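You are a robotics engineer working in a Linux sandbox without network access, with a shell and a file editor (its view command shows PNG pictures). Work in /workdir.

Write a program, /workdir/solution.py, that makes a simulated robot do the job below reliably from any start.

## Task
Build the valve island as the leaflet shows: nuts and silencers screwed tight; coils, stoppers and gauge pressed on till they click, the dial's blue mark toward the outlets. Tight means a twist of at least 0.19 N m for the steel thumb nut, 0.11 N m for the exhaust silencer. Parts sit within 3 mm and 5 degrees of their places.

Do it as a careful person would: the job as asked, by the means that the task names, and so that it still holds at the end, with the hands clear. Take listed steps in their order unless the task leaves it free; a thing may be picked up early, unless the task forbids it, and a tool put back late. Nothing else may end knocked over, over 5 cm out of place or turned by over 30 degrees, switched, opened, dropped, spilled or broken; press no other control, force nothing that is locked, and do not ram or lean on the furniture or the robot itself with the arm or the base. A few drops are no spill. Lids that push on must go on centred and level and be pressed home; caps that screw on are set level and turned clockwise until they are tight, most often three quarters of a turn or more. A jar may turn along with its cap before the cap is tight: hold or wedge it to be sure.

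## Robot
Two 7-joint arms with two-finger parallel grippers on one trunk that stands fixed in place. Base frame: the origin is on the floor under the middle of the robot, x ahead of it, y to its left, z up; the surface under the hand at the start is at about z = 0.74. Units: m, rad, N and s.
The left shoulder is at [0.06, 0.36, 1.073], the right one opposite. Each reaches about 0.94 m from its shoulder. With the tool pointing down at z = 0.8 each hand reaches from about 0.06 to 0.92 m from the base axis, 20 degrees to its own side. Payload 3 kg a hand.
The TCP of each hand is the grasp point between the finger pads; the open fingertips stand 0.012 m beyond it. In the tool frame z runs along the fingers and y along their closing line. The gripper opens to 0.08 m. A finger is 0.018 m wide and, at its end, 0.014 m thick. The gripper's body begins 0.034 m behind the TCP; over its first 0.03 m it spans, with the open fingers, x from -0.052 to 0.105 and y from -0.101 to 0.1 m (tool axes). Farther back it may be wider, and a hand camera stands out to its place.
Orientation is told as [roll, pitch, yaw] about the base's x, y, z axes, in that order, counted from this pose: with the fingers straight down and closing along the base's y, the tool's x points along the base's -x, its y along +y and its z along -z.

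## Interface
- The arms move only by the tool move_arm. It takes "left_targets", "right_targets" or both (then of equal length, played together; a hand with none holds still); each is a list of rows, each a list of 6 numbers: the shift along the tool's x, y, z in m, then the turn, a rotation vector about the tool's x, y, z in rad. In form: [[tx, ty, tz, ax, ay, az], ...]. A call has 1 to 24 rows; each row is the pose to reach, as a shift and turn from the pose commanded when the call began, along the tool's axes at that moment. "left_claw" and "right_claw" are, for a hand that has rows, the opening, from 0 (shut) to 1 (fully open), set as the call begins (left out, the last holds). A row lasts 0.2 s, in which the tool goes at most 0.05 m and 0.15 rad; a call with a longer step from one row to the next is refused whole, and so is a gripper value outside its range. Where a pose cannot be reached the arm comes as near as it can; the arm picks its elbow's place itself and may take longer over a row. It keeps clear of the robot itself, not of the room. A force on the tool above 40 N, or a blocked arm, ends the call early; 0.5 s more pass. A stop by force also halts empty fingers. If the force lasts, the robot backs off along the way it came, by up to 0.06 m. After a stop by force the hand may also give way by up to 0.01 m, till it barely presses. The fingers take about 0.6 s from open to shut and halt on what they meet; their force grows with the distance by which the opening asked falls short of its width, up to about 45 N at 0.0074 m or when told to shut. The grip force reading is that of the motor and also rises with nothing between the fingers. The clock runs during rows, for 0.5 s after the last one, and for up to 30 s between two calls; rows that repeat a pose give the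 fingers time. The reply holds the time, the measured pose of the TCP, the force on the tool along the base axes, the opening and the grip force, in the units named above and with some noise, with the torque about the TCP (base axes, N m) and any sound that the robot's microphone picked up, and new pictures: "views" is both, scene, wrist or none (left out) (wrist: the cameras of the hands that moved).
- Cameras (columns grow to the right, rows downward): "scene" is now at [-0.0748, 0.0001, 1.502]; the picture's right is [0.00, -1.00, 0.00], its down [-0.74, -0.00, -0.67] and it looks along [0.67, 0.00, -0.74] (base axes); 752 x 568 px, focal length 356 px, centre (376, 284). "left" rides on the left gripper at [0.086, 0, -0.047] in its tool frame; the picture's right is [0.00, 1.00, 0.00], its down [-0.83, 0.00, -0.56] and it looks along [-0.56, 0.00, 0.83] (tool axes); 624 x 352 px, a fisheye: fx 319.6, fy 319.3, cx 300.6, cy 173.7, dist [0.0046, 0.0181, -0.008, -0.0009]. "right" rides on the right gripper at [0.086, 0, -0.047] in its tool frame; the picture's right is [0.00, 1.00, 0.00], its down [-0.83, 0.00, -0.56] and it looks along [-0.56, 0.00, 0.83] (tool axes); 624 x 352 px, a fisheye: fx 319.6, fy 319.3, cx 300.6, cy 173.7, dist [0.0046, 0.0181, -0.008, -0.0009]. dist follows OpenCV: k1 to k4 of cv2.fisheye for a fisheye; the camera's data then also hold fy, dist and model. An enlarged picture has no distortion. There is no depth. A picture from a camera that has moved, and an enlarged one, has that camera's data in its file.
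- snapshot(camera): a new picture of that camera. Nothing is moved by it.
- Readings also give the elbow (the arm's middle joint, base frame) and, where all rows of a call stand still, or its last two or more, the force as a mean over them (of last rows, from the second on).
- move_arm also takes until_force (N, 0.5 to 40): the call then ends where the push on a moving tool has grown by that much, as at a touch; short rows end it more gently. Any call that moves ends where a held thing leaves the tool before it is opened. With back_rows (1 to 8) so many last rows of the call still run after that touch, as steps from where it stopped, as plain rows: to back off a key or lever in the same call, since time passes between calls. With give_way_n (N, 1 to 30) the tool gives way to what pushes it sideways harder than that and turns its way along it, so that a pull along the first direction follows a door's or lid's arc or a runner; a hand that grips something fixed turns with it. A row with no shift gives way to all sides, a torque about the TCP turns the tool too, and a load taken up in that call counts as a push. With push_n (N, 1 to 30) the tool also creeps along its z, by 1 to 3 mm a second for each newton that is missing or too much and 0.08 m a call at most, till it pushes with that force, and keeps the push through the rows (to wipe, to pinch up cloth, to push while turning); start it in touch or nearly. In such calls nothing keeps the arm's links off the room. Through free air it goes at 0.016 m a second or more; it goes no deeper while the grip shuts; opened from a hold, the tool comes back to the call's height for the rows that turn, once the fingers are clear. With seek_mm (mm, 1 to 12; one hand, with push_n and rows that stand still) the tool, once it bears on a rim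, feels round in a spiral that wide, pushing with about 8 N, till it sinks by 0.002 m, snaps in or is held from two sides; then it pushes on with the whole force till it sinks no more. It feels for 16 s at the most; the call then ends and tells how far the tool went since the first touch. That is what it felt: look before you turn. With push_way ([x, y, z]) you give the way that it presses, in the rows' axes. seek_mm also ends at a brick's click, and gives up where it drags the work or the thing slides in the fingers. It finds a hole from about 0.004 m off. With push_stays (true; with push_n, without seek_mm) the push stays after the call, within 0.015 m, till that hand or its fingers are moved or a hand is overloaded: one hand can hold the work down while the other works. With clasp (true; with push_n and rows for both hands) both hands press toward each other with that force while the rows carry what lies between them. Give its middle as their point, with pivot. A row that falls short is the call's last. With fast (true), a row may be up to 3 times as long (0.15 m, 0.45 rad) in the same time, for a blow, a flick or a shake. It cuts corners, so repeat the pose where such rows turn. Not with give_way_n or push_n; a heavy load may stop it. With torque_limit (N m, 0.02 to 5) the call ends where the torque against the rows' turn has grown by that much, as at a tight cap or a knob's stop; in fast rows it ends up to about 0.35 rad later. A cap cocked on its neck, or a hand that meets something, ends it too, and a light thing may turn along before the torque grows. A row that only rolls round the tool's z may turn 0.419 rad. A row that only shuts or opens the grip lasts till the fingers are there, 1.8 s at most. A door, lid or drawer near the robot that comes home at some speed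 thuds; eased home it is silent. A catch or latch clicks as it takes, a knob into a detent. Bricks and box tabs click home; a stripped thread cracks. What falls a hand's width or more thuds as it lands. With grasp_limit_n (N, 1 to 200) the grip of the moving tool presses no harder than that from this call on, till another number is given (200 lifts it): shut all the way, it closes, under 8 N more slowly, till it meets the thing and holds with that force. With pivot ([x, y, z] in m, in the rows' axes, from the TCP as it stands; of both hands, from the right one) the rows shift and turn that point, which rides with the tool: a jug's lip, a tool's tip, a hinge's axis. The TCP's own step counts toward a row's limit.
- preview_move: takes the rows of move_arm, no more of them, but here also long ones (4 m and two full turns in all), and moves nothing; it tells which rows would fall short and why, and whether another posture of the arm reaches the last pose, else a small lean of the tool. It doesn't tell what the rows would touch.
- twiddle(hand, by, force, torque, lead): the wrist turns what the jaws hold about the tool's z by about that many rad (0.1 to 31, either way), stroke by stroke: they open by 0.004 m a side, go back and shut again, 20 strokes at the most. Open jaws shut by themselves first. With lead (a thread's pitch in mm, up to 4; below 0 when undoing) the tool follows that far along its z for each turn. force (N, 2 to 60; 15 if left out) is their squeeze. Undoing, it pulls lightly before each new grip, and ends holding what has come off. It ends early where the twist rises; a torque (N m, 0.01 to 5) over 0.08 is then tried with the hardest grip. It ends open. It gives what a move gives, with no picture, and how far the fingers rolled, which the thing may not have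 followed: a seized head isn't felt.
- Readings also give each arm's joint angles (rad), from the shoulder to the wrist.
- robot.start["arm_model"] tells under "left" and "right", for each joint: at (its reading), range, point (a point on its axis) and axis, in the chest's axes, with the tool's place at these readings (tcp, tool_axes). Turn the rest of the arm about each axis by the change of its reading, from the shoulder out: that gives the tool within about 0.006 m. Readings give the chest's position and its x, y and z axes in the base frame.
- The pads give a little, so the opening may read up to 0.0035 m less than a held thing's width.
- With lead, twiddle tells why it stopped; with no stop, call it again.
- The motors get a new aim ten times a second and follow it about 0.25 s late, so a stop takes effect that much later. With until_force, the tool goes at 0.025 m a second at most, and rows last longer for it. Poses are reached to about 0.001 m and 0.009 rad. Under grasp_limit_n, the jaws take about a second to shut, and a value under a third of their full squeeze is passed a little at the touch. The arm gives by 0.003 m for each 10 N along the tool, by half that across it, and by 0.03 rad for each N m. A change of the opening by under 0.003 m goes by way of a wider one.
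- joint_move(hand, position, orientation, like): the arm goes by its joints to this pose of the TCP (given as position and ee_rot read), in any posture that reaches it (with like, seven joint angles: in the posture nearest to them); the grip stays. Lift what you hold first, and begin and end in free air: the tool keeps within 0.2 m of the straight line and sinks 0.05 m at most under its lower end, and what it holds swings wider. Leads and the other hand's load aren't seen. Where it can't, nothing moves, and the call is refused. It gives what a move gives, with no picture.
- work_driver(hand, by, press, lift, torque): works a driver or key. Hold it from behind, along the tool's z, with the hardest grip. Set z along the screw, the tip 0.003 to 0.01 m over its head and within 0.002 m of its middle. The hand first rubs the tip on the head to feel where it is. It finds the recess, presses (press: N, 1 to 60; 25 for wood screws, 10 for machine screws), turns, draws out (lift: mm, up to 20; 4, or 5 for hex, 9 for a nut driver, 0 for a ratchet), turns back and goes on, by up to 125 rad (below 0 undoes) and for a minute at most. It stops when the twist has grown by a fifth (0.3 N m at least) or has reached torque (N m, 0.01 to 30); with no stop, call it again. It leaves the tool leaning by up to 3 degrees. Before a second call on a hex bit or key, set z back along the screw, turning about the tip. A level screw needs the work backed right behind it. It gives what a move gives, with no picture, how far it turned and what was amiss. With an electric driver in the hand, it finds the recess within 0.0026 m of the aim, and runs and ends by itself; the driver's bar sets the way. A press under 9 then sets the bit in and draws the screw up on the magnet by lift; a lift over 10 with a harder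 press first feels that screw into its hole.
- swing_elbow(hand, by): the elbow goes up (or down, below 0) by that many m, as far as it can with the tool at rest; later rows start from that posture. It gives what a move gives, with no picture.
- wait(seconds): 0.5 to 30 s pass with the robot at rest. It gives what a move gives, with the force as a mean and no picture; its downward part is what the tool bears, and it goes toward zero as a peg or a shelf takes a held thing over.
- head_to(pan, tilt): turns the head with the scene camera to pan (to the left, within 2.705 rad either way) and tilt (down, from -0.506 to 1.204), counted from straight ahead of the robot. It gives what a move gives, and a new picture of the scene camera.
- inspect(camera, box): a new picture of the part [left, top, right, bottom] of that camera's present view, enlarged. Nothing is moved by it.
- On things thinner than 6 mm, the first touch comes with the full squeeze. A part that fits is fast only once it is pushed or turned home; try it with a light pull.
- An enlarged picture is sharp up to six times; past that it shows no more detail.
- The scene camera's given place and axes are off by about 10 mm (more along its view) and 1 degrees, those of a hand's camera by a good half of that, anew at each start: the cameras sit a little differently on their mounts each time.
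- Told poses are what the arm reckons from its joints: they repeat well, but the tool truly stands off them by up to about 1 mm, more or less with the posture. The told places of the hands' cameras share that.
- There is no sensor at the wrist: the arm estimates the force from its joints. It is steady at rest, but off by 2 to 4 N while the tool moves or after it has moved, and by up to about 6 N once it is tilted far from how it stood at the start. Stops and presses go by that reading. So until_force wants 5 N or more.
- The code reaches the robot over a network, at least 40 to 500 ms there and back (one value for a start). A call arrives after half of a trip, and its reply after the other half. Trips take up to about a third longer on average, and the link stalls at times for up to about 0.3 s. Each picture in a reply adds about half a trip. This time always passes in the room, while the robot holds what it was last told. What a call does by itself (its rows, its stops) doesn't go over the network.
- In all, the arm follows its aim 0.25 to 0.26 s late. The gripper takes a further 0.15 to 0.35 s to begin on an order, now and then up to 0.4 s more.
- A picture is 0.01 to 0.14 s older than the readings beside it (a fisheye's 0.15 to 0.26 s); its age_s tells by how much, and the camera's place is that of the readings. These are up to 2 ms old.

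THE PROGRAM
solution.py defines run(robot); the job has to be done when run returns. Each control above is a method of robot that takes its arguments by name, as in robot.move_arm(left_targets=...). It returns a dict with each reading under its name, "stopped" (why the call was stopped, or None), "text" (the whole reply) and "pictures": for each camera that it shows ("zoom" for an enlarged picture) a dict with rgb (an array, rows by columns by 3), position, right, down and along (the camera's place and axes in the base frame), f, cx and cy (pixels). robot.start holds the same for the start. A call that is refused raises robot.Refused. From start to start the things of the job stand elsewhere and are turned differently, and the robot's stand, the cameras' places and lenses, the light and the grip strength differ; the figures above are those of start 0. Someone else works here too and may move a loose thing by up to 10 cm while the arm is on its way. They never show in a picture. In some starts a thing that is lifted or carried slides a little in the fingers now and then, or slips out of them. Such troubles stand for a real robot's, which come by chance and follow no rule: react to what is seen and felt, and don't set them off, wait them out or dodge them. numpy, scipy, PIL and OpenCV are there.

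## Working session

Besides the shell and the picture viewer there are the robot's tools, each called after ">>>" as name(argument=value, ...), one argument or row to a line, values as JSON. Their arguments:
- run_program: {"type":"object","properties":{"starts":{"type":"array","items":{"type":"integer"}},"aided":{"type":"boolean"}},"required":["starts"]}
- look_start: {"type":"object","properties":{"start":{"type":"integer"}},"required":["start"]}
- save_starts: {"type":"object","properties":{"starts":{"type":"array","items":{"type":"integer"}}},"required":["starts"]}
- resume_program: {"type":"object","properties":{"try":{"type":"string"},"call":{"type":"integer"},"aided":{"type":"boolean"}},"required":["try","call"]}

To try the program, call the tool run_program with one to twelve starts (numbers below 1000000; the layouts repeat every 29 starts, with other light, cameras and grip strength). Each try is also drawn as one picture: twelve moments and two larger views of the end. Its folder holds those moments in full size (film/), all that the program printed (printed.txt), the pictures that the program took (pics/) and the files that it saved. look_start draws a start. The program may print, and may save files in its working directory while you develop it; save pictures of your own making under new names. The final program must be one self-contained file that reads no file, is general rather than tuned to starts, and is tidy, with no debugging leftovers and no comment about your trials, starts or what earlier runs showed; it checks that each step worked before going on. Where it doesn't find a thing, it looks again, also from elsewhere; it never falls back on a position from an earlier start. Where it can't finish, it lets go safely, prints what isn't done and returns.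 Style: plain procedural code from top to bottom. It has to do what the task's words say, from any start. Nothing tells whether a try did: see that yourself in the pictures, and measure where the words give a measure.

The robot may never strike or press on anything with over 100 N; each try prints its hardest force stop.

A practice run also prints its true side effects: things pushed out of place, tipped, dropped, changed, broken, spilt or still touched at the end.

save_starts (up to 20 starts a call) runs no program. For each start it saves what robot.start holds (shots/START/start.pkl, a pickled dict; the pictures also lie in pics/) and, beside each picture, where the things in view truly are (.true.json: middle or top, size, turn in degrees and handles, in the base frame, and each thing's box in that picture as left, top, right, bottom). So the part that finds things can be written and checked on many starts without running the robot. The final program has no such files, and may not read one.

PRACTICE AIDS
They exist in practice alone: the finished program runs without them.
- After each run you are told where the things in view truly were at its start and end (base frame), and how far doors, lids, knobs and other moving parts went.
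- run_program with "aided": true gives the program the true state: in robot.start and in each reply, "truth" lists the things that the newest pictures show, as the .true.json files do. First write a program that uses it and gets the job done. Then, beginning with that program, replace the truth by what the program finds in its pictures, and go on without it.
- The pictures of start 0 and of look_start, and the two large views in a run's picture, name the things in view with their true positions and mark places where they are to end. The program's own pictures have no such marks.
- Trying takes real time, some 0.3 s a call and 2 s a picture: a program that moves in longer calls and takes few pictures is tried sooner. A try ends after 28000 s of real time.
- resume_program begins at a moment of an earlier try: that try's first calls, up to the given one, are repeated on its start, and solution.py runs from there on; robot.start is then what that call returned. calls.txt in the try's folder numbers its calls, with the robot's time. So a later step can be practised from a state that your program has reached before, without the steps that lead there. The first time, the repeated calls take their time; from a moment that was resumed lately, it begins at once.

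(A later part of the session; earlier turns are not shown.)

```bash
cd /workdir && python3 build.py && python3 lint.py; awk 'length>120' solution.py | head; md5sum solution.py; cat src/f_plan.py
```

```text
unused top ['run'] dups []
plan_push unused {'seat'}
no docstring: []
2302 lines
3b0d963b3abc7bb36988a40ed6f278a3  solution.py
# ---------------------------------------------------------------- planning grips

# Per part (mm): the stretch of its height that the pads take, its width between the fingers for each turn of
# the hand about it, how far over its seat it first meets something, where it comes to rest there by itself,
# the radius of the ground that it needs to stand on, and the lean (degrees) from which it rights itself.
PARTS = {
    "valve": SimpleNamespace(stretch=(8, 30), widths=(56, 24) * 2, entry=8.5, rest=0, stand=36, slack=8),
    "bar": SimpleNamespace(stretch=(0, 8), widths=(18,) * 2, entry=20, rest=0, stand=35, slack=20),
    "nut": SimpleNamespace(stretch=(13, 25), widths=(25,) * 24, entry=12, rest=7.5, stand=15, slack=12),
    "silencer": SimpleNamespace(stretch=(22, 38), widths=(20.6,) * 24, entry=9, rest=4, stand=11, slack=0),
    "coil": SimpleNamespace(stretch=(6, 24), widths=(24,) * 24, entry=16, rest=0, stand=17, slack=14),
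    "stopper": SimpleNamespace(stretch=(11, 25), widths=(14.8,) * 24, entry=10, rest=0, stand=11, slack=0),
    "gauge": SimpleNamespace(stretch=(19, 35), widths=(40,) * 24, entry=10, rest=0, stand=11, slack=0),
}
VALVE_STEM = SimpleNamespace(stretch=(31, 45), widths=(9,) * 24)
STANDOFF, WIDE, NARROW = 45 * MM, 10 * MM, 6 * MM


@dataclass
class Plan:
    """How a hand takes a part (the tool's pose in the part's frame), and where to: a seat, a spot, or pushed away."""
    hand: str
    grip: np.ndarray
    width: float
    cost: float
    joints: np.ndarray
    end_joints: np.ndarray = None
    seat: np.ndarray = None
    spot: np.ndarray = None
    push: np.ndarray = None


def grips(part, pitches, by_stem=False):
    """Tool poses in a part's frame, as (turns about the part, forms of grip), with their widths and costs."""
    data = VALVE_STEM if by_stem else PARTS[part.kind]
    low, high = np.array(data.stretch) * MM
    asides = (0,) if not any(pitches) else (-11, -9.5, -8, -4, 0, 4, 8, 9.5, 11)
    pitch, height, aside = grid(np.multiply(pitches, DEG), np.arange(low - 8 * MM, high + 10 * MM, 2.2 * MM),
                                np.multiply(asides, MM))
    forms = shift(aside, 0, height) @ turn(y=pitch) @ DOWN
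    axis = moved(inverse(forms), np.outer(np.linspace(low, high, 21), UP))
    between = (abs(axis[..., 0]) < 8.5 * MM) & (abs(axis[..., 2] - 1.7 * MM) < 9 * MM)
    cover = between.mean(1) * max(1, (high - low) / 0.018)
    off_middle = abs((axis[..., 0] * between).sum(1)) / np.maximum(between.sum(1), 1)
    shallow = moved(inverse(forms), shape(part.kind).hull)[..., 2].min(1) > -0.03
    keep = shallow & (cover > (0.45 if any(pitches) else 0.25))
    if by_stem:
        keep &= moved(forms, np.array([[-9, 0, 12], [9, 0, 12]]) * MM)[..., 2].min(1) > low
    forms, cost = forms[keep], (2 * (1 - np.minimum(cover, 1)) + off_middle / 0.008)[keep]
    if part.kind == "bar":
        forms = (shift(x=np.array([0, -0.04, 0.04]))[:, None] @ forms).reshape(-1, 4, 4)
        cost = np.add.outer([0, 1.5, 1.5], cost).ravel()
    yaws = circle(len(data.widths))
    if len(yaws) > 4:
        yaws = yaws + np.arctan2(part.pose[2, 1], part.pose[2, 0])
    poses = shift(y=STEM * MM * by_stem) @ turn(z=yaws)[:, None] @ forms
    widths, cost = np.broadcast_arrays(np.multiply(data.widths, MM)[:, None], cost)
    return poses, widths, cost


def room_cost(poses, widths, slack):
    """Cost of the hand's closeness to the charted things, sideways and below; infinite where it would touch."""
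    cost = np.full(widths.shape, np.inf)
    for width in np.unique(widths):
        points = hand_points(width + slack, width)
        mine = (widths == width) & (poses[..., 2, 2] < -0.4)
        margin = clearance(shift(z=-1.2 * MM) @ poses[mine], points)
        mine[mine] = margin > 0
        cost[mine] = 2 / margin[margin > 0] + 0.8 * (clearance(shift(z=-3.5 * MM) @ poses[mine], points) == 0)
    return cost


def backed_off(poses):
    return poses @ shift(z=-STANDOFF)


def hovering(poses):
    return shift(z=0.06) @ poses


def reach_cost(hand, poses, cost, offset, most=300):
    """Adds, for the cheapest poses, the cost of reaching them and of leaving them both ways.

    Also gives the joints for the offset, which is backed_off or hovering.
    """
    cost = np.where(length(poses[..., :3, 3] - 0.207 * poses[..., :3, 2] - shoulder(hand)) < 0.81, cost, np.inf)
    cost = cost + 4 * np.maximum(-poses[..., 1, 3] * np.sign(shoulder(hand)[1]), 0)
    total, joints = np.full(cost.shape, np.inf), np.zeros(cost.shape + (7,))
    best = np.argsort(cost, axis=None)[:min(most, np.isfinite(cost).sum())]
    if len(best):
        index = np.unravel_index(best, cost.shape)
        found, effort = postures(hand, poses[index])
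        for leaving in sorted((backed_off, hovering), key=lambda way: way is offset):
            joints[index], reached = solve_from(hand, leaving(poses[index]), found)
            effort = np.where(reached & arm_is_clear(hand, joints[index]), effort, np.inf)
        total[index] = cost[index] + effort
    return total, joints


def taking_cost(part, hands, poses, widths, cost):
    """For each hand, the costs and joints of taking a part by these grips."""
    tools = part.pose @ poses
    chart(without=[part])
    cost = cost + room_cost(tools, widths, WIDE) + 3 * abs(tools[..., 2, 1]) + 0.1 * S.random.random(cost.shape)
    costs = {}
    for hand in hands:
        total, joints = reach_cost(hand, tools, cost, backed_off, 600)
        costs[hand] = total + 0.05 * length(joints - S.joints[hand]), joints
    return costs


def plan_fitting(part, seat, hands=HANDS):
    """A hand and a grip that suit both where the part is and its seat, or None."""
    if seat is None or tilt(part.pose) > 40 * DEG:
        return None
    for pitches in [(0,)] if part.kind in SCREWS + ("bar",) else [(0,), (-20, -10, 10, 20)]:
        poses, widths, cost = grips(part, pitches)
        taking = taking_cost(part, hands, poses, widths, cost)
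        tools = S.manifold.pose @ seat @ poses
        room = room_cost(tools, widths, NARROW) * (3 if part.kind in CLIPS else 1)
        room += 6 * abs(1 + tools[..., 2, 2]) ** 0.5
        plans = []
        for hand, (first, first_joints) in taking.items():
            second, second_joints = reach_cost(hand, tools, np.where(np.isinf(first).all(0), np.inf, room), hovering)
            second += wrist_cost(hand, second_joints) * (part.kind in SCREWS) / 3
            turned = np.broadcast_to(np.arange(len(poses))[:, None], first.shape)
            if part.kind not in ("valve", "gauge"):
                turned = np.broadcast_to(np.argmin(second, 0), first.shape)
            total = first + np.take_along_axis(second, turned, 0)
            i, form = np.unravel_index(np.argmin(total), total.shape)
            j = turned[i, form]
            plans.append(Plan(hand, poses[i, form], widths[i, form], total[i, form], first_joints[i, form],
                              second_joints[j, form], seat=seat @ poses[j, form] @ inverse(poses[i, form])))
        best = min(plans, key=lambda plan: plan.cost)
        if np.isfinite(best.cost):
            return best
    return None


def free_spots(part, radius, hand):
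    """Places with flat ground for this radius, and costs for crowding and for distance from a hand's shoulder."""
    chart(without=[part])
    spots = np.c_[bench_middle() + S.random.uniform([-0.27, -0.45], [0.12, 0.45], (20000, 2)), np.zeros(20000)]
    spots[:, 2] = S.heights[map_cell(spots)]
    flat = cv2.morphologyEx(S.heights.reshape(MAP_SIZE), cv2.MORPH_GRADIENT, np.ones((2, 2), np.uint8)) < 0.02 * MM
    room = cv2.distanceTransform(flat.astype(np.uint8), cv2.DIST_L2, 5).reshape(-1) * MM
    spots = spots[(room[map_cell(spots)] > radius) & (spots[:, 2] < TABLE + 0.03)]
    distance, angle = grid(radius + np.array([0.008, 0.02, 0.035, 0.05, 0.08]), circle(20))
    rings = np.c_[distance * np.cos(angle), distance * np.sin(angle), 0 * angle]
    crowding = 12 * (S.heights[map_cell(spots[:, None] + rings)] > spots[:, 2:] + 9 * MM).mean(1)
    distance = length((spots - shoulder(hand))[:, :2])
    return spots, crowding + 20 * np.maximum(abs(distance - 0.53) - 0.1, 0)


def ground_cost(poses, points, levels):
    """Cost of what stands close to points carried by each pose; infinite unless the ground under them is level."""
    under = map_cell(moved(poses, points))
    near, nearer = (S.widened[MARGINS.index(margin)][under].max(1) > levels + MM for margin in (12, 4))
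    return np.where(nearer | (S.heights[under].min(1) < levels - MM), np.inf, near)


def plan_spot(part, seat, hand, poses, widths, cost, first_joints):
    """A free spot where a hand can set the part down, upright if it can, from one of these grips; or None.

    A part that rights itself may be let go a few degrees short of how it is to rest.
    """
    next_hand = nearest_hand((S.manifold.pose if seat is None else S.manifold.pose @ seat)[:3, 3])
    model, data, count = shape(part.kind), PARTS[part.kind], 8000
    lying = model.radius + 0.008
    for rest, slack, radius in ((0, data.slack, data.stand * MM), (90, 28, lying), (180, 0, lying)):
        spots, spot_cost = free_spots(part, radius, next_hand)
        if not len(spots):
            continue
        weights = np.exp(-spot_cost / 2) * np.where(spots[:, 2] > TABLE + MM, 4, 1)
        where = S.random.choice(len(spots), count, p=weights / weights.sum())
        spots, spot_cost, which = spots[where], spot_cost[where], S.random.integers(0, len(poses), count)
        short = slack * S.random.choice([0, 0, 0.25, 0.5, 0.75, 1], count)
        leans = turn(y=(rest + short) * S.random.choice([-DEG, DEG], count))
        level_fingers = turn(z=np.arctan2(poses[which, 0, 1], poses[which, 1, 1]))
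        targets = turn(z=S.random.uniform(0, 2 * np.pi, count)) @ leans @ level_fingers @ shift(*-model.middle)
        targets = frame(spots - np.outer(moved(targets, model.hull)[..., 2].min(1), UP)) @ targets
        tools = targets @ poses[which]
        head_outward = (targets[:, :3, 2] * unit((spots - shoulder(next_hand)) * [1, 1, 0])).sum(1)
        total = cost[which] + spot_cost + head_outward + 1.5 * (1 + tools[:, 2, 2]) + short / 4
        total += (spots[:, 2] > TABLE + MM) * (-1.5 if rest else 0.3)
        above_table = moved(tools, hand_points(0.03, 0.03)[::4])[..., 2].min(1) > TABLE + 1.5 * MM
        hopeful = np.argsort(np.where(above_table, total, np.inf))[:min(2500, above_table.sum())]
        total = total[hopeful] + room_cost(tools[hopeful], widths[which[hopeful]], WIDE)
        total += ground_cost(targets[hopeful], model.points, spots[hopeful, 2])
        total, joints = reach_cost(hand, tools[hopeful], total, hovering, 400)
        if np.isfinite(total).any():
            best = np.argmin(total)
            k = hopeful[best]
            return Plan(hand, poses[which[k]], widths[which[k]], total[best] + rest ** 2 / 900,
                        first_joints[which[k]], joints[best], spot=targets[k])
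    return None


def plan_staging(part, seat, hands=HANDS):
    """A way to move a part to a better place, or to turn it toward upright, or None."""
    lean = 5 * round(tilt(part.pose) / DEG / 5)
    pitches = np.arange(-180, 180, 5)
    pitches = pitches[abs(abs(pitches) - lean) <= (15 if part.kind == "bar" else 60)]
    plans = []
    for by_stem in (False, True)[:1 + (part.kind == "valve")]:
        poses, widths, cost = grips(part, pitches, by_stem)
        if lean > 40:
            level = abs((part.pose @ poses[:, 0])[:, 2, 1]) < 0.3
            poses, widths, cost = poses[level], widths[level], cost[level]
        else:
            coarse = np.argsort(cost[0] + 4 * S.random.random(poses.shape[1]))[:300]
            poses, widths, cost = poses[:, coarse], widths[:, coarse], cost[:, coarse]
        for hand, (total, joints) in taking_cost(part, hands, poses, widths, cost + 2 * by_stem).items():
            able = np.isfinite(total)
            if able.any():
                plans.append(plan_spot(part, seat, hand, poses[able], widths[able], total[able], joints[able]))
    return min(filter(None, plans), key=lambda plan: plan.cost, default=None)


def plan_push(part, seat, hands=HANDS):
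    """A way to push a part toward open ground with the shut fingertips, whatever its seat; or None."""
    chart(without=[part])
    hull = moved(part.pose, shape(part.kind).hull)
    middle, floor, count = middle_of(part), hull[:, 2].min(), 20000
    ahead, aside, _ = turn(z=S.random.uniform(0, 2 * np.pi, count))[:, :3, :3].transpose(2, 0, 1)
    tools = turn(*S.random.normal(0, 0.3, (2, count))) @ turn(z=S.random.uniform(0, 2 * np.pi, count)) @ DOWN
    tips = moved(tools, box_points((-9, 9), (-15, 15), (-5, 12), 30))
    run_up = ((middle - hull[::5]) @ ahead.T).max(0) + (tips * ahead[:, None]).sum(2).max(1) + 3 * MM
    offside = S.random.uniform(-0.8, 0.8, count) * ((hull[::5] - middle) @ aside.T).max(0)
    tools[:, :3, 3] = middle - run_up[:, None] * ahead + offside[:, None] * aside
    tools[:, 2, 3] = floor + 5 * MM - tips[..., 2].min(1)
    pushes = S.random.uniform(0.02, 0.07, (count, 1)) * ahead
    ring = middle + 0.04 * turn(z=circle(24))[:, :3, 0]
    crowding = (S.heights[map_cell(ring + pushes[:, None])] > floor + 9 * MM).mean(1)
    cost = abs(offside) / 0.02 + 3 * (1 + tools[:, 2, 2]) + 8 * crowding - 30 * length(pushes)
    for share in np.linspace(0, 1, 8):
        able = np.isfinite(cost)
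        cost[able] += room_cost(frame(share * pushes[able]) @ tools[able], np.zeros(able.sum()), 0) / 8
        able = np.isfinite(cost)
        cost[able] += 3 * (S.heights[map_cell(hull[::5] + share * pushes[able, None])] > hull[::5, 2] + 2 * MM).mean(1)
    plans = []
    for hand in hands:
        total, joints = reach_cost(hand, tools, cost, backed_off)
        total, _ = reach_cost(hand, frame(pushes) @ tools, total, backed_off)
        best = np.argmin(total)
        if np.isfinite(total[best]):
            plans.append(Plan(hand, inverse(part.pose) @ tools[best], 0, total[best], joints[best], push=pushes[best]))
    return min(plans, key=lambda plan: plan.cost, default=None)


def plan_visit(part, poses, widths, cost):
    """The hand and the grip, among these, that get to a fitted part most easily."""
    plans = []
    for hand in HANDS:
        total, joints = reach_cost(hand, part.pose @ poses, cost, backed_off)
        total += 0.1 * length(joints - S.joints[hand]) + wrist_cost(hand, joints) * (part.kind in SCREWS)
        best = np.unravel_index(np.argmin(total), total.shape)
        plans.append(Plan(hand, poses[best], widths[best], total[best], joints[best]))
    if np.isinf([plan.cost for plan in plans]).all():
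        raise Trouble(f"no hand finds room to get at the {part.kind}")
    return min(plans, key=lambda plan: plan.cost)


def plan_turning(part, seat):
    """A hand and a grip that leave much room for turning a screw that stands in its seat."""
    poses, widths, cost = grips(part, (0,))
    chart(without=[part])
    room = room_cost(S.manifold.pose @ seat @ poses, widths, NARROW)
    cramped = 4 * np.isinf(room).mean(0) + sum(np.isinf(np.roll(room, k, 0)) for k in range(-4, 5)) / 4
    return plan_visit(part, poses, widths, cost + room + cramped)


def plan_pressing(part):
    """A hand, and its pose with the shut fingertips on top of a fitted part."""
    poses, widths = shift(z=shape(part.kind).height + 12 * MM) @ turn(z=circle(24)) @ DOWN, np.zeros(24)
    chart(without=[part])
    return plan_visit(part, poses, widths, 3 * room_cost(part.pose @ poses, widths, 0))


def plan_move(part, seat, hand):
    """A plan to fit a part in the seat or, if that cannot be done, to move it; with this hand if possible."""
    for planner in (plan_fitting, plan_staging, plan_push):
        if plan := planner(part, seat, [hand]) or planner(part, seat, [other_hand(hand)]):
            return plan
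    raise Trouble(f"no hand finds room to take the {part.kind}")


def shut_in(part):
    """Whether the island, once built up to this part's turn, would leave no room to take it."""
    last = max(k for k, (kind, _) in enumerate(SEATS) if kind == part.kind)
    things = S.things
    S.things = things + [Thing(kind, shift(z=5 * MM) @ S.manifold.pose @ seat) for kind, seat in SEATS[:last]]
    plan = plan_fitting(part, SEATS[last][1]) or plan_staging(part, None)
    S.things = things
    return plan is None
```

```bash
cd /workdir && cat src/g_act.py
```

```text
# ---------------------------------------------------------------- handling

PITCH = 1.25 * MM
CLIP_GRIP = 22  # N; squeezed harder, a light part may wedge in the groove of a pad
TWISTS = {"nut": (0.45, 0.3, 0.25) + (0.2,) * 7, "silencer": (0.2, 0.2) + (0.15,) * 6}


def within_reach(part, plan):
    """Whether the planned posture still reaches a part as it is now seen."""
    goal = part.pose @ plan.grip
    return solve_from(plan.hand, np.array([goal, backed_off(goal)]), np.tile(plan.joints, (2, 1)))[1].all()


def approach(part, plan, seat):
    """Look at a part from close by, plan with what is seen, and bring the hand before it. Gives the plan."""
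    views = []
    for _ in range(5):
        if not views or views[-1].camera != plan.hand:
            distance = 0.3 if part.kind == "bar" else 0.2
            views = [look_down_on(plan.hand, middle_of(part), distance, 0.55 * distance, plan.joints)]
        else:
            travel(plan.hand, backed_off(part.pose @ plan.grip), plan.joints, plan.width + WIDE)
            views = [views[0], photograph(plan.hand, middle_of(part), min(shape(part.kind).radius + 0.025, 0.08))]
        before, spot = part.pose, middle_of(part)
        if len(views) == 1 and length(spot - middle_of(S.manifold)) < 0.2:
            place_manifold(views[0])
        if not locate(part, views):
            if len(views) > 1:
                raise Trouble(f"the {part.kind} is not where it was a moment ago")
            part.pose = before
            if not locate(part, views + [look_aslant(plan.hand, spot)]):
                S.mirages.append((spot, part.kind))
                raise Trouble(f"the {part.kind} is not where it was seen before")
        change = untwist(inverse(before @ plan.grip) @ part.pose @ plan.grip)
        log("change", change / MM_DEG)  # DEV
        if len(views) == 1:
            review(views[0], part)
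        elif length(change[:3]) < 3 * MM and length(change[3:]) < 6 * DEG and within_reach(part, plan):
            return plan
        plan = plan_move(part, seat, plan.hand)
    raise Trouble(f"the pictures of the {part.kind} do not agree")


def close_on(hand, part, grip, width):
    """Move the open hand onto a part and shut it."""
    goal = part.pose @ grip
    glide(hand, goal @ shift(z=-0.028))
    if touch(hand, goal, 10):
        raise Trouble(f"the {hand} hand met something on its way to the {part.kind}")
    set_fingers(hand, 0, force=CLIP_GRIP if part.kind in CLIPS else 200)
    log("shut", part.kind, S.width[hand])  # DEV
    if not -4 * MM < S.width[hand] - width < 5 * MM:
        raise Trouble(f"the fingers shut to {S.width[hand] / MM:.0f} mm on the {part.kind}")


def grasp(part, plan):
    """Take hold of a part; the pads centre and square it."""
    hand = plan.hand
    close_on(hand, part, plan.grip, plan.width)
    slip = untwist(inverse(S.tool[hand]) @ part.pose @ plan.grip) * [1, 0, 1, 0, 1, 0]
    S.held[hand] = SimpleNamespace(part=part, pose=twist(slip) @ inverse(plan.grip), width=S.width[hand])


def lift(hand):
    """Raise the held part till it would clear anything that stands on the table."""
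    part = S.held[hand].part
    lowest = moved(part.pose, shape(part.kind).hull)[:, 2].min()
    if lowest < TABLE + 0.1:
        glide(hand, shift(z=max(TABLE + 0.06 - lowest, 0.03)) @ S.aim[hand], speed=0.015)


def check_hold(hand, view):
    """See how the part sits in the fingers. Tells whether the view shows that."""
    held, tool = S.held[hand], S.tool[hand]
    part = held.part
    maps = [clues(view, [part])]
    found = refine(part, [view], (0.7, 0.4, 0.4, 0.1, 0.4, 0.1), (1.5, 1), axes=tool)
    crowd = tool @ twist(S.random.normal(size=(3000, 6)) * [4, 0, 5, 0, 12, 0] * MM_DEG) @ held.pose
    guess = climb(part.kind, crowd, np.zeros(6), [view], maps, rounds=1).pose
    for start in (part.pose, guess):
        slid = Thing(part.kind, start)
        better = refine(slid, [view], (3, 0.3, 3, 0.1, 8, 0.1), (3, 2, 1), axes=tool, without=[part])
        log("  slid?", round(found, 2), round(better, 2), untwist(inverse(tool) @ slid.pose @ inverse(held.pose)) / MM_DEG)  # DEV
        if better > found + 0.12:
            part.pose, found = slid.pose, better
    if part.kind == "gauge":
        part.pose = part.pose @ turn(z=mark_angle(part, [view]) or 0)
    log("hold", round(found, 2), round(share_of(part, [view], maps), 2), untwist(inverse(tool) @ part.pose @ inverse(held.pose)) / MM_DEG)  # DEV
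    held.pose = inverse(tool) @ part.pose
    return found > 0.3 or share_of(part, [view], maps) > 0.3


def carry_over(hand, target, joints):
    """Bring the held part over a target pose, and take a picture of both."""
    travel(hand, hovering(target @ inverse(S.held[hand].pose)), joints)
    return photograph(hand, target[:3, 3] + 0.035 * UP, 0.085)


def check_room(hand, target):
    """Make sure that the hand, as it now holds the part, has room where it is to put it."""
    held = S.held[hand]
    chart(without=[held.part])
    if not clearance((target @ inverse(held.pose))[None], hand_points(S.width[hand] + NARROW / 2, S.width[hand]))[0]:
        raise Trouble(f"as the {held.part.kind} sits in the fingers, the hand has no room to put it down")


def let_go(hand, slack):
    """Open the fingers a little and draw the hand back. A part that clings to a pad is felt, and gripped again."""
    held, S.held[hand], opening = S.held[hand], None, S.width[hand] + slack + MM
    set_fingers(hand, opening, rows=3)
    if follow(hand, backed_off(S.aim[hand])[None], 0.02)["stopped"]:
        raise Trouble(f"the {hand} hand was stopped as it drew back")
    if held:
        set_fingers(hand, held.width - 6 * MM, rows=2)
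        log("feel", round(held.width / MM, 1), round(S.width[hand] / MM, 1))  # DEV
        if S.width[hand] > held.width - 3 * MM:
            S.held[hand] = held
            set_fingers(hand, 0)
            raise Trouble(f"the {held.part.kind} has come away with the open fingers")
        set_fingers(hand, opening)


def set_down(hand, plan):
    """Stand or lay the held part on the planned spot."""
    held = S.held[hand]
    check_hold(hand, carry_over(hand, plan.spot, plan.end_joints))
    check_room(hand, plan.spot)
    goal = plan.spot @ inverse(held.pose)
    glide(hand, shift(z=10 * MM) @ goal, speed=0.02)
    if not touch(hand, shift(z=-10 * MM) @ goal, 5):
        raise Trouble(f"the {held.part.kind} met no ground where it was to be set down")
    let_go(hand, WIDE)


def push_away(part, plan):
    """Push a part along the ground with the shut fingertips."""
    hand, start = plan.hand, part.pose @ plan.grip
    set_fingers(hand, 0, force=15)
    glide(hand, start, speed=0.005)
    touch(hand, frame(plan.push) @ start, 7)
    follow(hand, frame(-4 * MM * unit(plan.push)) @ S.aim[hand] @ shift(z=[0, -STANDOFF]), 0.02)
    part.pose = shift(*(S.tool[hand][:2, 3] - backed_off(start)[:2, 3])) @ part.pose


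def off_seat(part, seat):
    """How far a part is from its seat: sideways, upward, in tilt and in the turn that matters for it."""
    off = inverse(S.manifold.pose @ seat) @ part.pose
    spin = {"valve": heading(off), "gauge": heading(off), "bar": wrapped(2 * heading(off)) / 2}.get(part.kind, 0)
    return SimpleNamespace(aside=length(off[:2, 3]), height=off[2, 3], tilt=tilt(off), spin=abs(spin))


def in_seat(part, seat, play):
    """Whether a part stands straight in its seat, no more than this play above where it comes to rest."""
    off = off_seat(part, seat)
    return off.aside < 2 * MM and off.height < PARTS[part.kind].rest * MM + play and max(off.tilt, off.spin) < 4 * DEG


def line_up(hand, plan):
    """Bring the held part just over its seat."""
    held = S.held[hand]
    lift(hand)
    view = carry_over(hand, S.manifold.pose @ plan.seat, plan.end_joints)
    if not place_manifold(view):
        raise Trouble("the manifold is not where it was seen before")
    if not check_hold(hand, view):
        raise Trouble(f"the picture does not show how the {held.part.kind} sits in the fingers")
    check_room(hand, S.manifold.pose @ plan.seat)
    if held.part.kind in SCREWS and tilt(held.pose @ DOWN) > 4 * DEG:
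        raise Trouble(f"the {held.part.kind} sits askew in the fingers")
    for over, speed in ((14, 0.02), (4, 0.005)):
        height = (PARTS[held.part.kind].entry + over) * MM
        glide(hand, S.manifold.pose @ plan.seat @ shift(z=height) @ inverse(held.pose), speed)


def push_home(hand, seat):
    """Press the held part down into its seat. Tells whether it is home: a clip must click, or else stand a pull."""
    part, latched = S.held[hand].part, S.latched

    def gap():
        log("  at", untwist(inverse(S.manifold.pose @ seat) @ part.pose) / MM_DEG, S.latched - latched)  # DEV
        return 0 if S.latched > latched else off_seat(part, seat).height - PARTS[part.kind].rest * MM

    touch(hand, shift(z=-gap() - 5 * MM) @ S.aim[hand], 6)
    if gap() > 2 * MM:
        touch(hand, shift(z=-gap() - 6 * MM) @ S.aim[hand], 10)
    if gap() > 2.5 * MM:
        play_rows(hand, np.tile(S.aim[hand], (2, 1, 1)), push_n=12, push_way=(-S.aim[hand][2, :3]).tolist(), seek_mm=4)
    if gap() > 3.2 * MM or part.kind not in CLIPS:
        return gap() < 3.2 * MM
    touch(hand, shift(z=-8 * MM) @ S.aim[hand], 8 if S.latched > latched else 18)
    if S.latched > latched:
        return True
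    return gap() < 2 * MM and touch(hand, shift(z=5 * MM) @ S.aim[hand], 5) and S.latched == latched


def find_in_seat(part, seat, views):
    """Fit a part to views of its seat, trying each height at which it may stand. Tells whether it is there."""
    expected, maps, best = off_seat(part, seat).height, [clues(view, [part]) for view in views], None
    for height in [expected] + list(np.arange(0, 9, 2) * MM):
        trial = Thing(part.kind, S.manifold.pose @ seat @ shift(z=height))
        edges = refine(trial, views, (0.5, 0.5, 1.5, 0.4, 0.4, 1), (2, 1.2, 1), without=[part])
        worth = edges + max(share_of(trial, views, maps), 0) / 2 - 8 * abs(off_seat(trial, seat).height - expected)
        if best is None or worth > best:
            part.pose, best = trial.pose, worth
        if best > 0.8:
            break
    if part.kind == "gauge":
        part.pose = part.pose @ turn(z=mark_angle(part, views) or 0)
    log("seated", part.kind, round(best, 2), round(expected / MM, 1), untwist(inverse(S.manifold.pose @ seat) @ part.pose) / MM_DEG)  # DEV
    return best > 0.5 and in_seat(part, seat, 2 * MM)


def check_seated(hand, part, seat):
    """Look at a part that was let go in its seat, in doubt from other sides too, and count it as fitted."""
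    height = off_seat(part, seat).height
    part.seat, part.pose = None, S.manifold.pose @ seat @ shift(z=height)
    for attempt in range(3):
        view = look_aslant(hand, middle_of(part)) if attempt else photograph(hand, middle_of(part), 0.08)
        place_manifold(view)
        part.pose = S.manifold.pose @ seat @ shift(z=height)
        if find_in_seat(part, seat, [view]):
            part.seat = seat @ shift(z=off_seat(part, seat).height * (part.kind in SCREWS))
            return follow_manifold()
    raise Trouble(f"the pictures do not show the {part.kind} in its seat")


def visit(part, seat, plan):
    """Bring the hand before a fitted part, and make sure by a picture that it is in its seat."""
    opening = max(plan.width + NARROW, 0.025)
    travel(plan.hand, backed_off(part.pose @ plan.grip), plan.joints, opening)
    check_seated(plan.hand, part, seat)
    travel(plan.hand, backed_off(part.pose @ plan.grip), plan.joints, opening)


def press_on(part, seat):
    """Press a fitted clip home with the shut fingertips."""
    plan, latched = plan_pressing(part), S.latched
    visit(part, seat, plan)
    set_fingers(plan.hand, 0, force=15)
    goal = part.pose @ plan.grip
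    glide(plan.hand, shift(z=8 * MM) @ goal, speed=0.01)
    touched = touch(plan.hand, shift(z=-8 * MM) @ goal, 8)
    lead(plan.hand, backed_off(goal)[None])
    if S.latched < latched or not touched:
        raise Trouble(f"the {part.kind} could not be pressed home")


def roll_range(hand, part, centre):
    """How far the hand, with open fingers, can roll back and on about a screw."""
    chart(without=[part])
    rolls = np.arange(-48, 49) * 0.1
    wrist = S.joints[hand][6] + rolls * wrist_sense(hand)
    low, high = joint_room(hand)
    margin = clearance(shift(z=-MM) @ centre @ turn(z=rolls), hand_points(S.width[hand] + NARROW + MM, S.width[hand]))
    blocked = rolls[(margin < 2) | (wrist < low[6] + 0.2) | (wrist > high[6] - 0.2) | (abs(rolls) > 4.75)]
    return blocked[blocked < 0].max() + 0.1, blocked[blocked > 0].min() - 0.1


def wrist_sense(hand):
    """1 if the last joint counts as the tool rolls about its z, else -1."""
    return np.sign(S.arm_model[hand].axis[6] @ S.arm_model[hand].tool_axes[2])


def roll_tool(hand, centre, start, end, step, **options):
    """Roll the tool about its axis. Gives the angle that it has reached and whether the twist stopped it."""
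    end = np.clip(end, start - 19 * step, start + 19 * step)
    angles = np.linspace(start, end, int(abs(end - start) / step) + 2)
    waiting, wrist = [start] * (2 if "opening" in options else 0), S.joints[hand][6]
    stop = play_rows(hand, centre @ turn(z=np.r_[waiting, angles]), **options)["stopped"] or ""
    if stop and "torque" not in stop:
        raise Trouble(f"the {hand} hand was stopped in a turn ({stop})")
    roughly = start + (S.joints[hand][6] - wrist) * wrist_sense(hand)
    return roughly + heading(inverse(centre @ turn(z=roughly)) @ S.aim[hand]), bool(stop)


def turn_screw(hand, part, seat, angle, twists=()):
    """Turn a gripped screw clockwise in strokes. Tells whether it has twice stood a twist.

    It is run down by the angle with a light grip, which slips once it is seated. Then the hardest grip
    tries the twists, each from a new hold, as a twist only counts from where a stroke begins.
    """
    centre, opening, now = S.aim[hand], S.width[hand] + NARROW + MM, 0.0
    first, last = roll_range(hand, part, shift(z=-off_seat(part, seat).height) @ centre)
    log("rolls", first, last, angle)  # DEV
    if last - first < 0.5:
        return False
    while angle > 0.1:
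        if last - now < 0.35:
            now, _ = roll_tool(hand, centre, now, first, 0.41, opening=opening)
        set_fingers(hand, 0, force=15)
        stroke = min(last - now, angle, 7)
        centre = centre @ shift(z=PITCH * stroke / (2 * np.pi))
        now, _ = roll_tool(hand, centre, now, now + stroke, 0.41)
        angle -= stroke
    stood = 0
    for torque in twists:
        now, _ = roll_tool(hand, centre, now, np.clip(now - 0.4, first, max(first, last - 1.2)), 0.41, opening=opening)
        set_fingers(hand, 0, force=200)
        start = now  # DEV
        now, stopped = roll_tool(hand, centre, now, min(last, now + 1.1), 0.06, torque_limit=torque)
        log("stroke", torque, round(now - start, 2), stopped, round(S.width[hand] / MM, 1))  # DEV
        stood += stopped
        if stood == 2:
            return True
    return False
```

```bash
cd /workdir && cat src/h_job.py
```

```text
# ---------------------------------------------------------------- the job

def begin(robot):
    """Set up the state from the start readings."""
    start = robot.start
    vars(S).clear()
    S.robot, S.chest, S.random = robot, np.array(start["chest position"]), np.random.default_rng(0)
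    S.arm_model = {hand: SimpleNamespace(**{key: np.array(value) for key, value in start["arm_model"][hand].items()})
                   for hand in HANDS}
    for model in S.arm_model.values():
        model.axis, model.tool_axes = unit(model.axis), Rotation.from_matrix(model.tool_axes).as_matrix()
    S.tool, S.joints, S.width, S.held = {}, {}, {}, dict.fromkeys(HANDS)
    S.latched = 0  # clips that have snapped, less those that have popped
    S.mirages = []  # places where the head camera saw a part that was not there
    S.doubted = None  # kind of part that may have been left standing in a seat
    note(start)
    S.aim = dict(S.tool)
    S.lens, S.mount, S.white = {}, {}, {}
    for camera, picture in start["pictures"].items():
        view = as_view(camera, picture)
        pose = inverse(S.tool[camera]) @ view.told if camera in HANDS else view.told
        S.lens[camera] = SimpleNamespace(pose=pose, f=view.f, centre=view.centre,
                                         size=np.array(view.rgb.shape[1::-1]))
        S.mount[camera] = np.zeros(6)
    S.manifold, S.leaflet, S.mats = Thing("manifold"), Thing("leaflet"), [Thing("left mat"), Thing("right mat")]
    S.parts = [Thing(kind) for kind, _ in SEATS]
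    S.things = [S.manifold, S.leaflet] + S.mats + S.parts
    chart()


def choose(kind, seat):
    """The part to take next for a seat, and a plan: one that lies on the manifold, the easiest, or one in the way."""
    if all(part.pose is None for part in loose(kind)):
        survey(head_views())
        sweep([kind], len(loose(kind)) - 1)
    parts = [part for part in loose(kind) if part.pose is not None]
    if not parts:
        raise Trouble(f"no picture shows a loose {kind}")
    parts = [part for part in parts if on_manifold(part)] or parts
    for planner in (plan_fitting, plan_staging, plan_push):
        options = [(part, plan) for part in parts if (plan := planner(part, seat))]
        if options:
            return min(options, key=lambda option: option[1].cost)
        if planner is plan_staging:
            others = [other for other in loose() if other.pose is not None and other.kind != kind]
            gaps = {other: length(middle_of(other) - middle_of(parts[0])) for other in others}
            for other in sorted(others, key=gaps.get):
                if gaps[other] < 0.1 and (plan := plan_staging(other, None)):
                    return other, plan
    raise Trouble(f"no hand finds room to take a {kind}")


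def take(part, plan, seat):
    """Grasp a part; if it cannot go straight to the seat, get it to a better place. Gives the plan as carried out."""
    plan = approach(part, plan, seat)
    log("plan", part.kind, plan.hand, "fit" if plan.seat is not None else "stage" if plan.push is None else "push", round(plan.cost, 2), middle_of(part), untwist(DOWN @ plan.grip) / MM_DEG)  # DEV
    if plan.push is not None:
        push_away(part, plan)
        return plan
    grasp(part, plan)
    if plan.spot is not None:
        lift(plan.hand)
        set_down(plan.hand, plan)
    return plan


def make_way():
    """Move the parts that the growing island would shut in while there is still room."""
    for part in loose():
        near = part.pose is not None and length(middle_of(part) - middle_of(S.manifold)) < 0.25
        if near and shut_in(part) and (plan := plan_staging(part, None)):
            take(part, plan, None)


def install(kind, seat):
    """Bring a part to its seat, by way of free spots if need be."""
    for _ in range(8):
        part, plan = choose(kind, seat)
        plan = take(part, plan, seat if part.kind == kind else None)
        if plan.seat is not None:
            break
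    else:
        raise Trouble(f"no {kind} can be taken so that it fits")
    S.doubted = kind
    for attempt in range(3):
        if attempt or not in_seat(part, seat, 4 * MM):
            line_up(plan.hand, plan)
        if push_home(plan.hand, seat):
            break
    else:
        raise Trouble(f"the {kind} does not go into its seat")
    if kind in SCREWS:
        S.held[plan.hand] = None
        turn_screw(plan.hand, part, seat, 2 * np.pi)
        part.pose = shift(z=-PITCH) @ part.pose
    let_go(plan.hand, NARROW)
    check_seated(plan.hand, part, seat)
    return part


def screw_down(part, seat, gap):
    """Turn a screw that stands in its seat till only the gap is left under it, or with no gap till it is tight."""
    for _ in range(5):
        plan = plan_turning(part, seat)
        hand = plan.hand
        visit(part, seat, plan)
        way = off_seat(part, seat).height - gap
        if gap and way < 0.5 * MM:
            return
        close_on(hand, part, plan.grip, plan.width)
        if gap:
            turn_screw(hand, part, seat, 2 * np.pi * way / PITCH)
        tight = not gap and turn_screw(hand, part, seat, 2.3 * np.pi * way / PITCH + 1, TWISTS[part.kind])
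        part.pose = S.manifold.pose @ seat @ shift(z=gap)
        let_go(hand, NARROW)
        check_seated(hand, part, seat)
        way = off_seat(part, seat).height - gap
        if gap and way < 0.5 * MM or tight and way < 2.2 * MM:
            return
    raise Trouble(f"the {part.kind} does not come tight")


def secure_clips():
    """If fewer clips are latched than are fitted, press them home again, the latest first."""
    seats = [seat for kind, seat in SEATS if kind in CLIPS and occupant(seat)]
    for seat in seats[::-1]:
        if S.latched < len(seats):
            S.doubted = occupant(seat).kind
            press_on(occupant(seat), seat)
    S.latched = len(seats)


def fit(kind, seat, gap):
    """One step of the job."""
    part = occupant(seat) or install(kind, seat)
    if kind in SCREWS:
        S.doubted = kind
        screw_down(part, seat, gap)
    secure_clips()
    S.doubted = None


def free_hands():
    """Put down what a hand still holds, on a free spot or else right where it is, and draw both hands back."""
    for hand in HANDS:
        held = S.held[hand]
        if held:
            lift(hand)
            plan = plan_spot(held.part, None, hand, inverse(held.pose)[None], np.array([held.width]), np.zeros(1),
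                             S.joints[hand][None])
            if plan is None:
                touch(hand, shift(z=TABLE - S.aim[hand][2, 3]) @ S.aim[hand], 5)
                let_go(hand, WIDE)
            else:
                set_down(hand, plan)
        elif S.tool[hand][2, 3] < TABLE + 0.11:
            let_go(hand, NARROW)
    for hand in HANDS:
        park(hand)


def persist(step, *arguments):
    """Do a step; after a trouble free the hands, look at the bench again and try anew. Tells whether it worked."""
    for attempt in range(12):
        try:
            if attempt and step is not free_hands:
                free_hands()
                if step is not survey_bench:
                    survey_again()
            step(*arguments)
            return True
        except (Trouble, S.robot.Refused, ValueError, cv2.error) as trouble:
            print(f"Trouble: {trouble}.")
            log("TROUBLE", trouble, "" if isinstance(trouble, Trouble) else __import__("traceback").format_exc())  # DEV
    return False


def job_steps():
    """The leaflet's steps. One nut alone would tip the bar, so the first stops short till the second is tight."""
    nuts = [seat for kind, seat in SEATS if kind == "nut"]
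    nut_steps = [("nut", nuts[0], 0.6 * MM), ("nut", nuts[1], 0), ("nut", nuts[0], 0), ("nut", nuts[1], 0)]
    others = [(kind, seat, 0) for kind, seat in SEATS if kind != "nut"]
    return others[:5] + nut_steps + others[5:]


def run(robot):
    """Survey the bench, then do the steps in their order; one whose part has come off is done again."""
    begin(robot)
    job = job_steps()
    left = list(range(len(job)))
    if persist(survey_bench):
        persist(make_way)
        for _ in range(2 * len(job)):
            if not left or not persist(fit, *job[left[0]]):
                break
            left = [k for k, (_, seat, _) in enumerate(job) if k in left[1:] or not occupant(seat)]
    persist(free_hands)
    print("Not done: " + ", ".join(job[k][0] for k in left) if left else "The valve island is built.")
```

```bash
cd /workdir && cp solution.py /tmp/final_025.py && rm -rf /tmp/src_025 && cp -r src /tmp/src_025 && grep -n "DEV\|log(" solution.py | head; df -h /workdir | tail -1; free -m
```

```text
456:    return np.log(cv2.resize(view.light, None, fx=0.5, fy=0.5, interpolation=cv2.INTER_AREA) + 0.004) / 2.2
641:    for paint, alike in likeness(np.log(colours + 0.004) / 2.2 - S.white[view.camera]).items():
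893:        tone = np.log(sample(view.light, pixels_of(view, points).reshape(180, 27, 2)) + 0.004) / 2.2
/dev/vda        252G  8.4G   73G  11% /
               total        used        free      shared  buff/cache   available
Mem:            3984         353        3529          13         352        3630
Swap:              0           0           0
```

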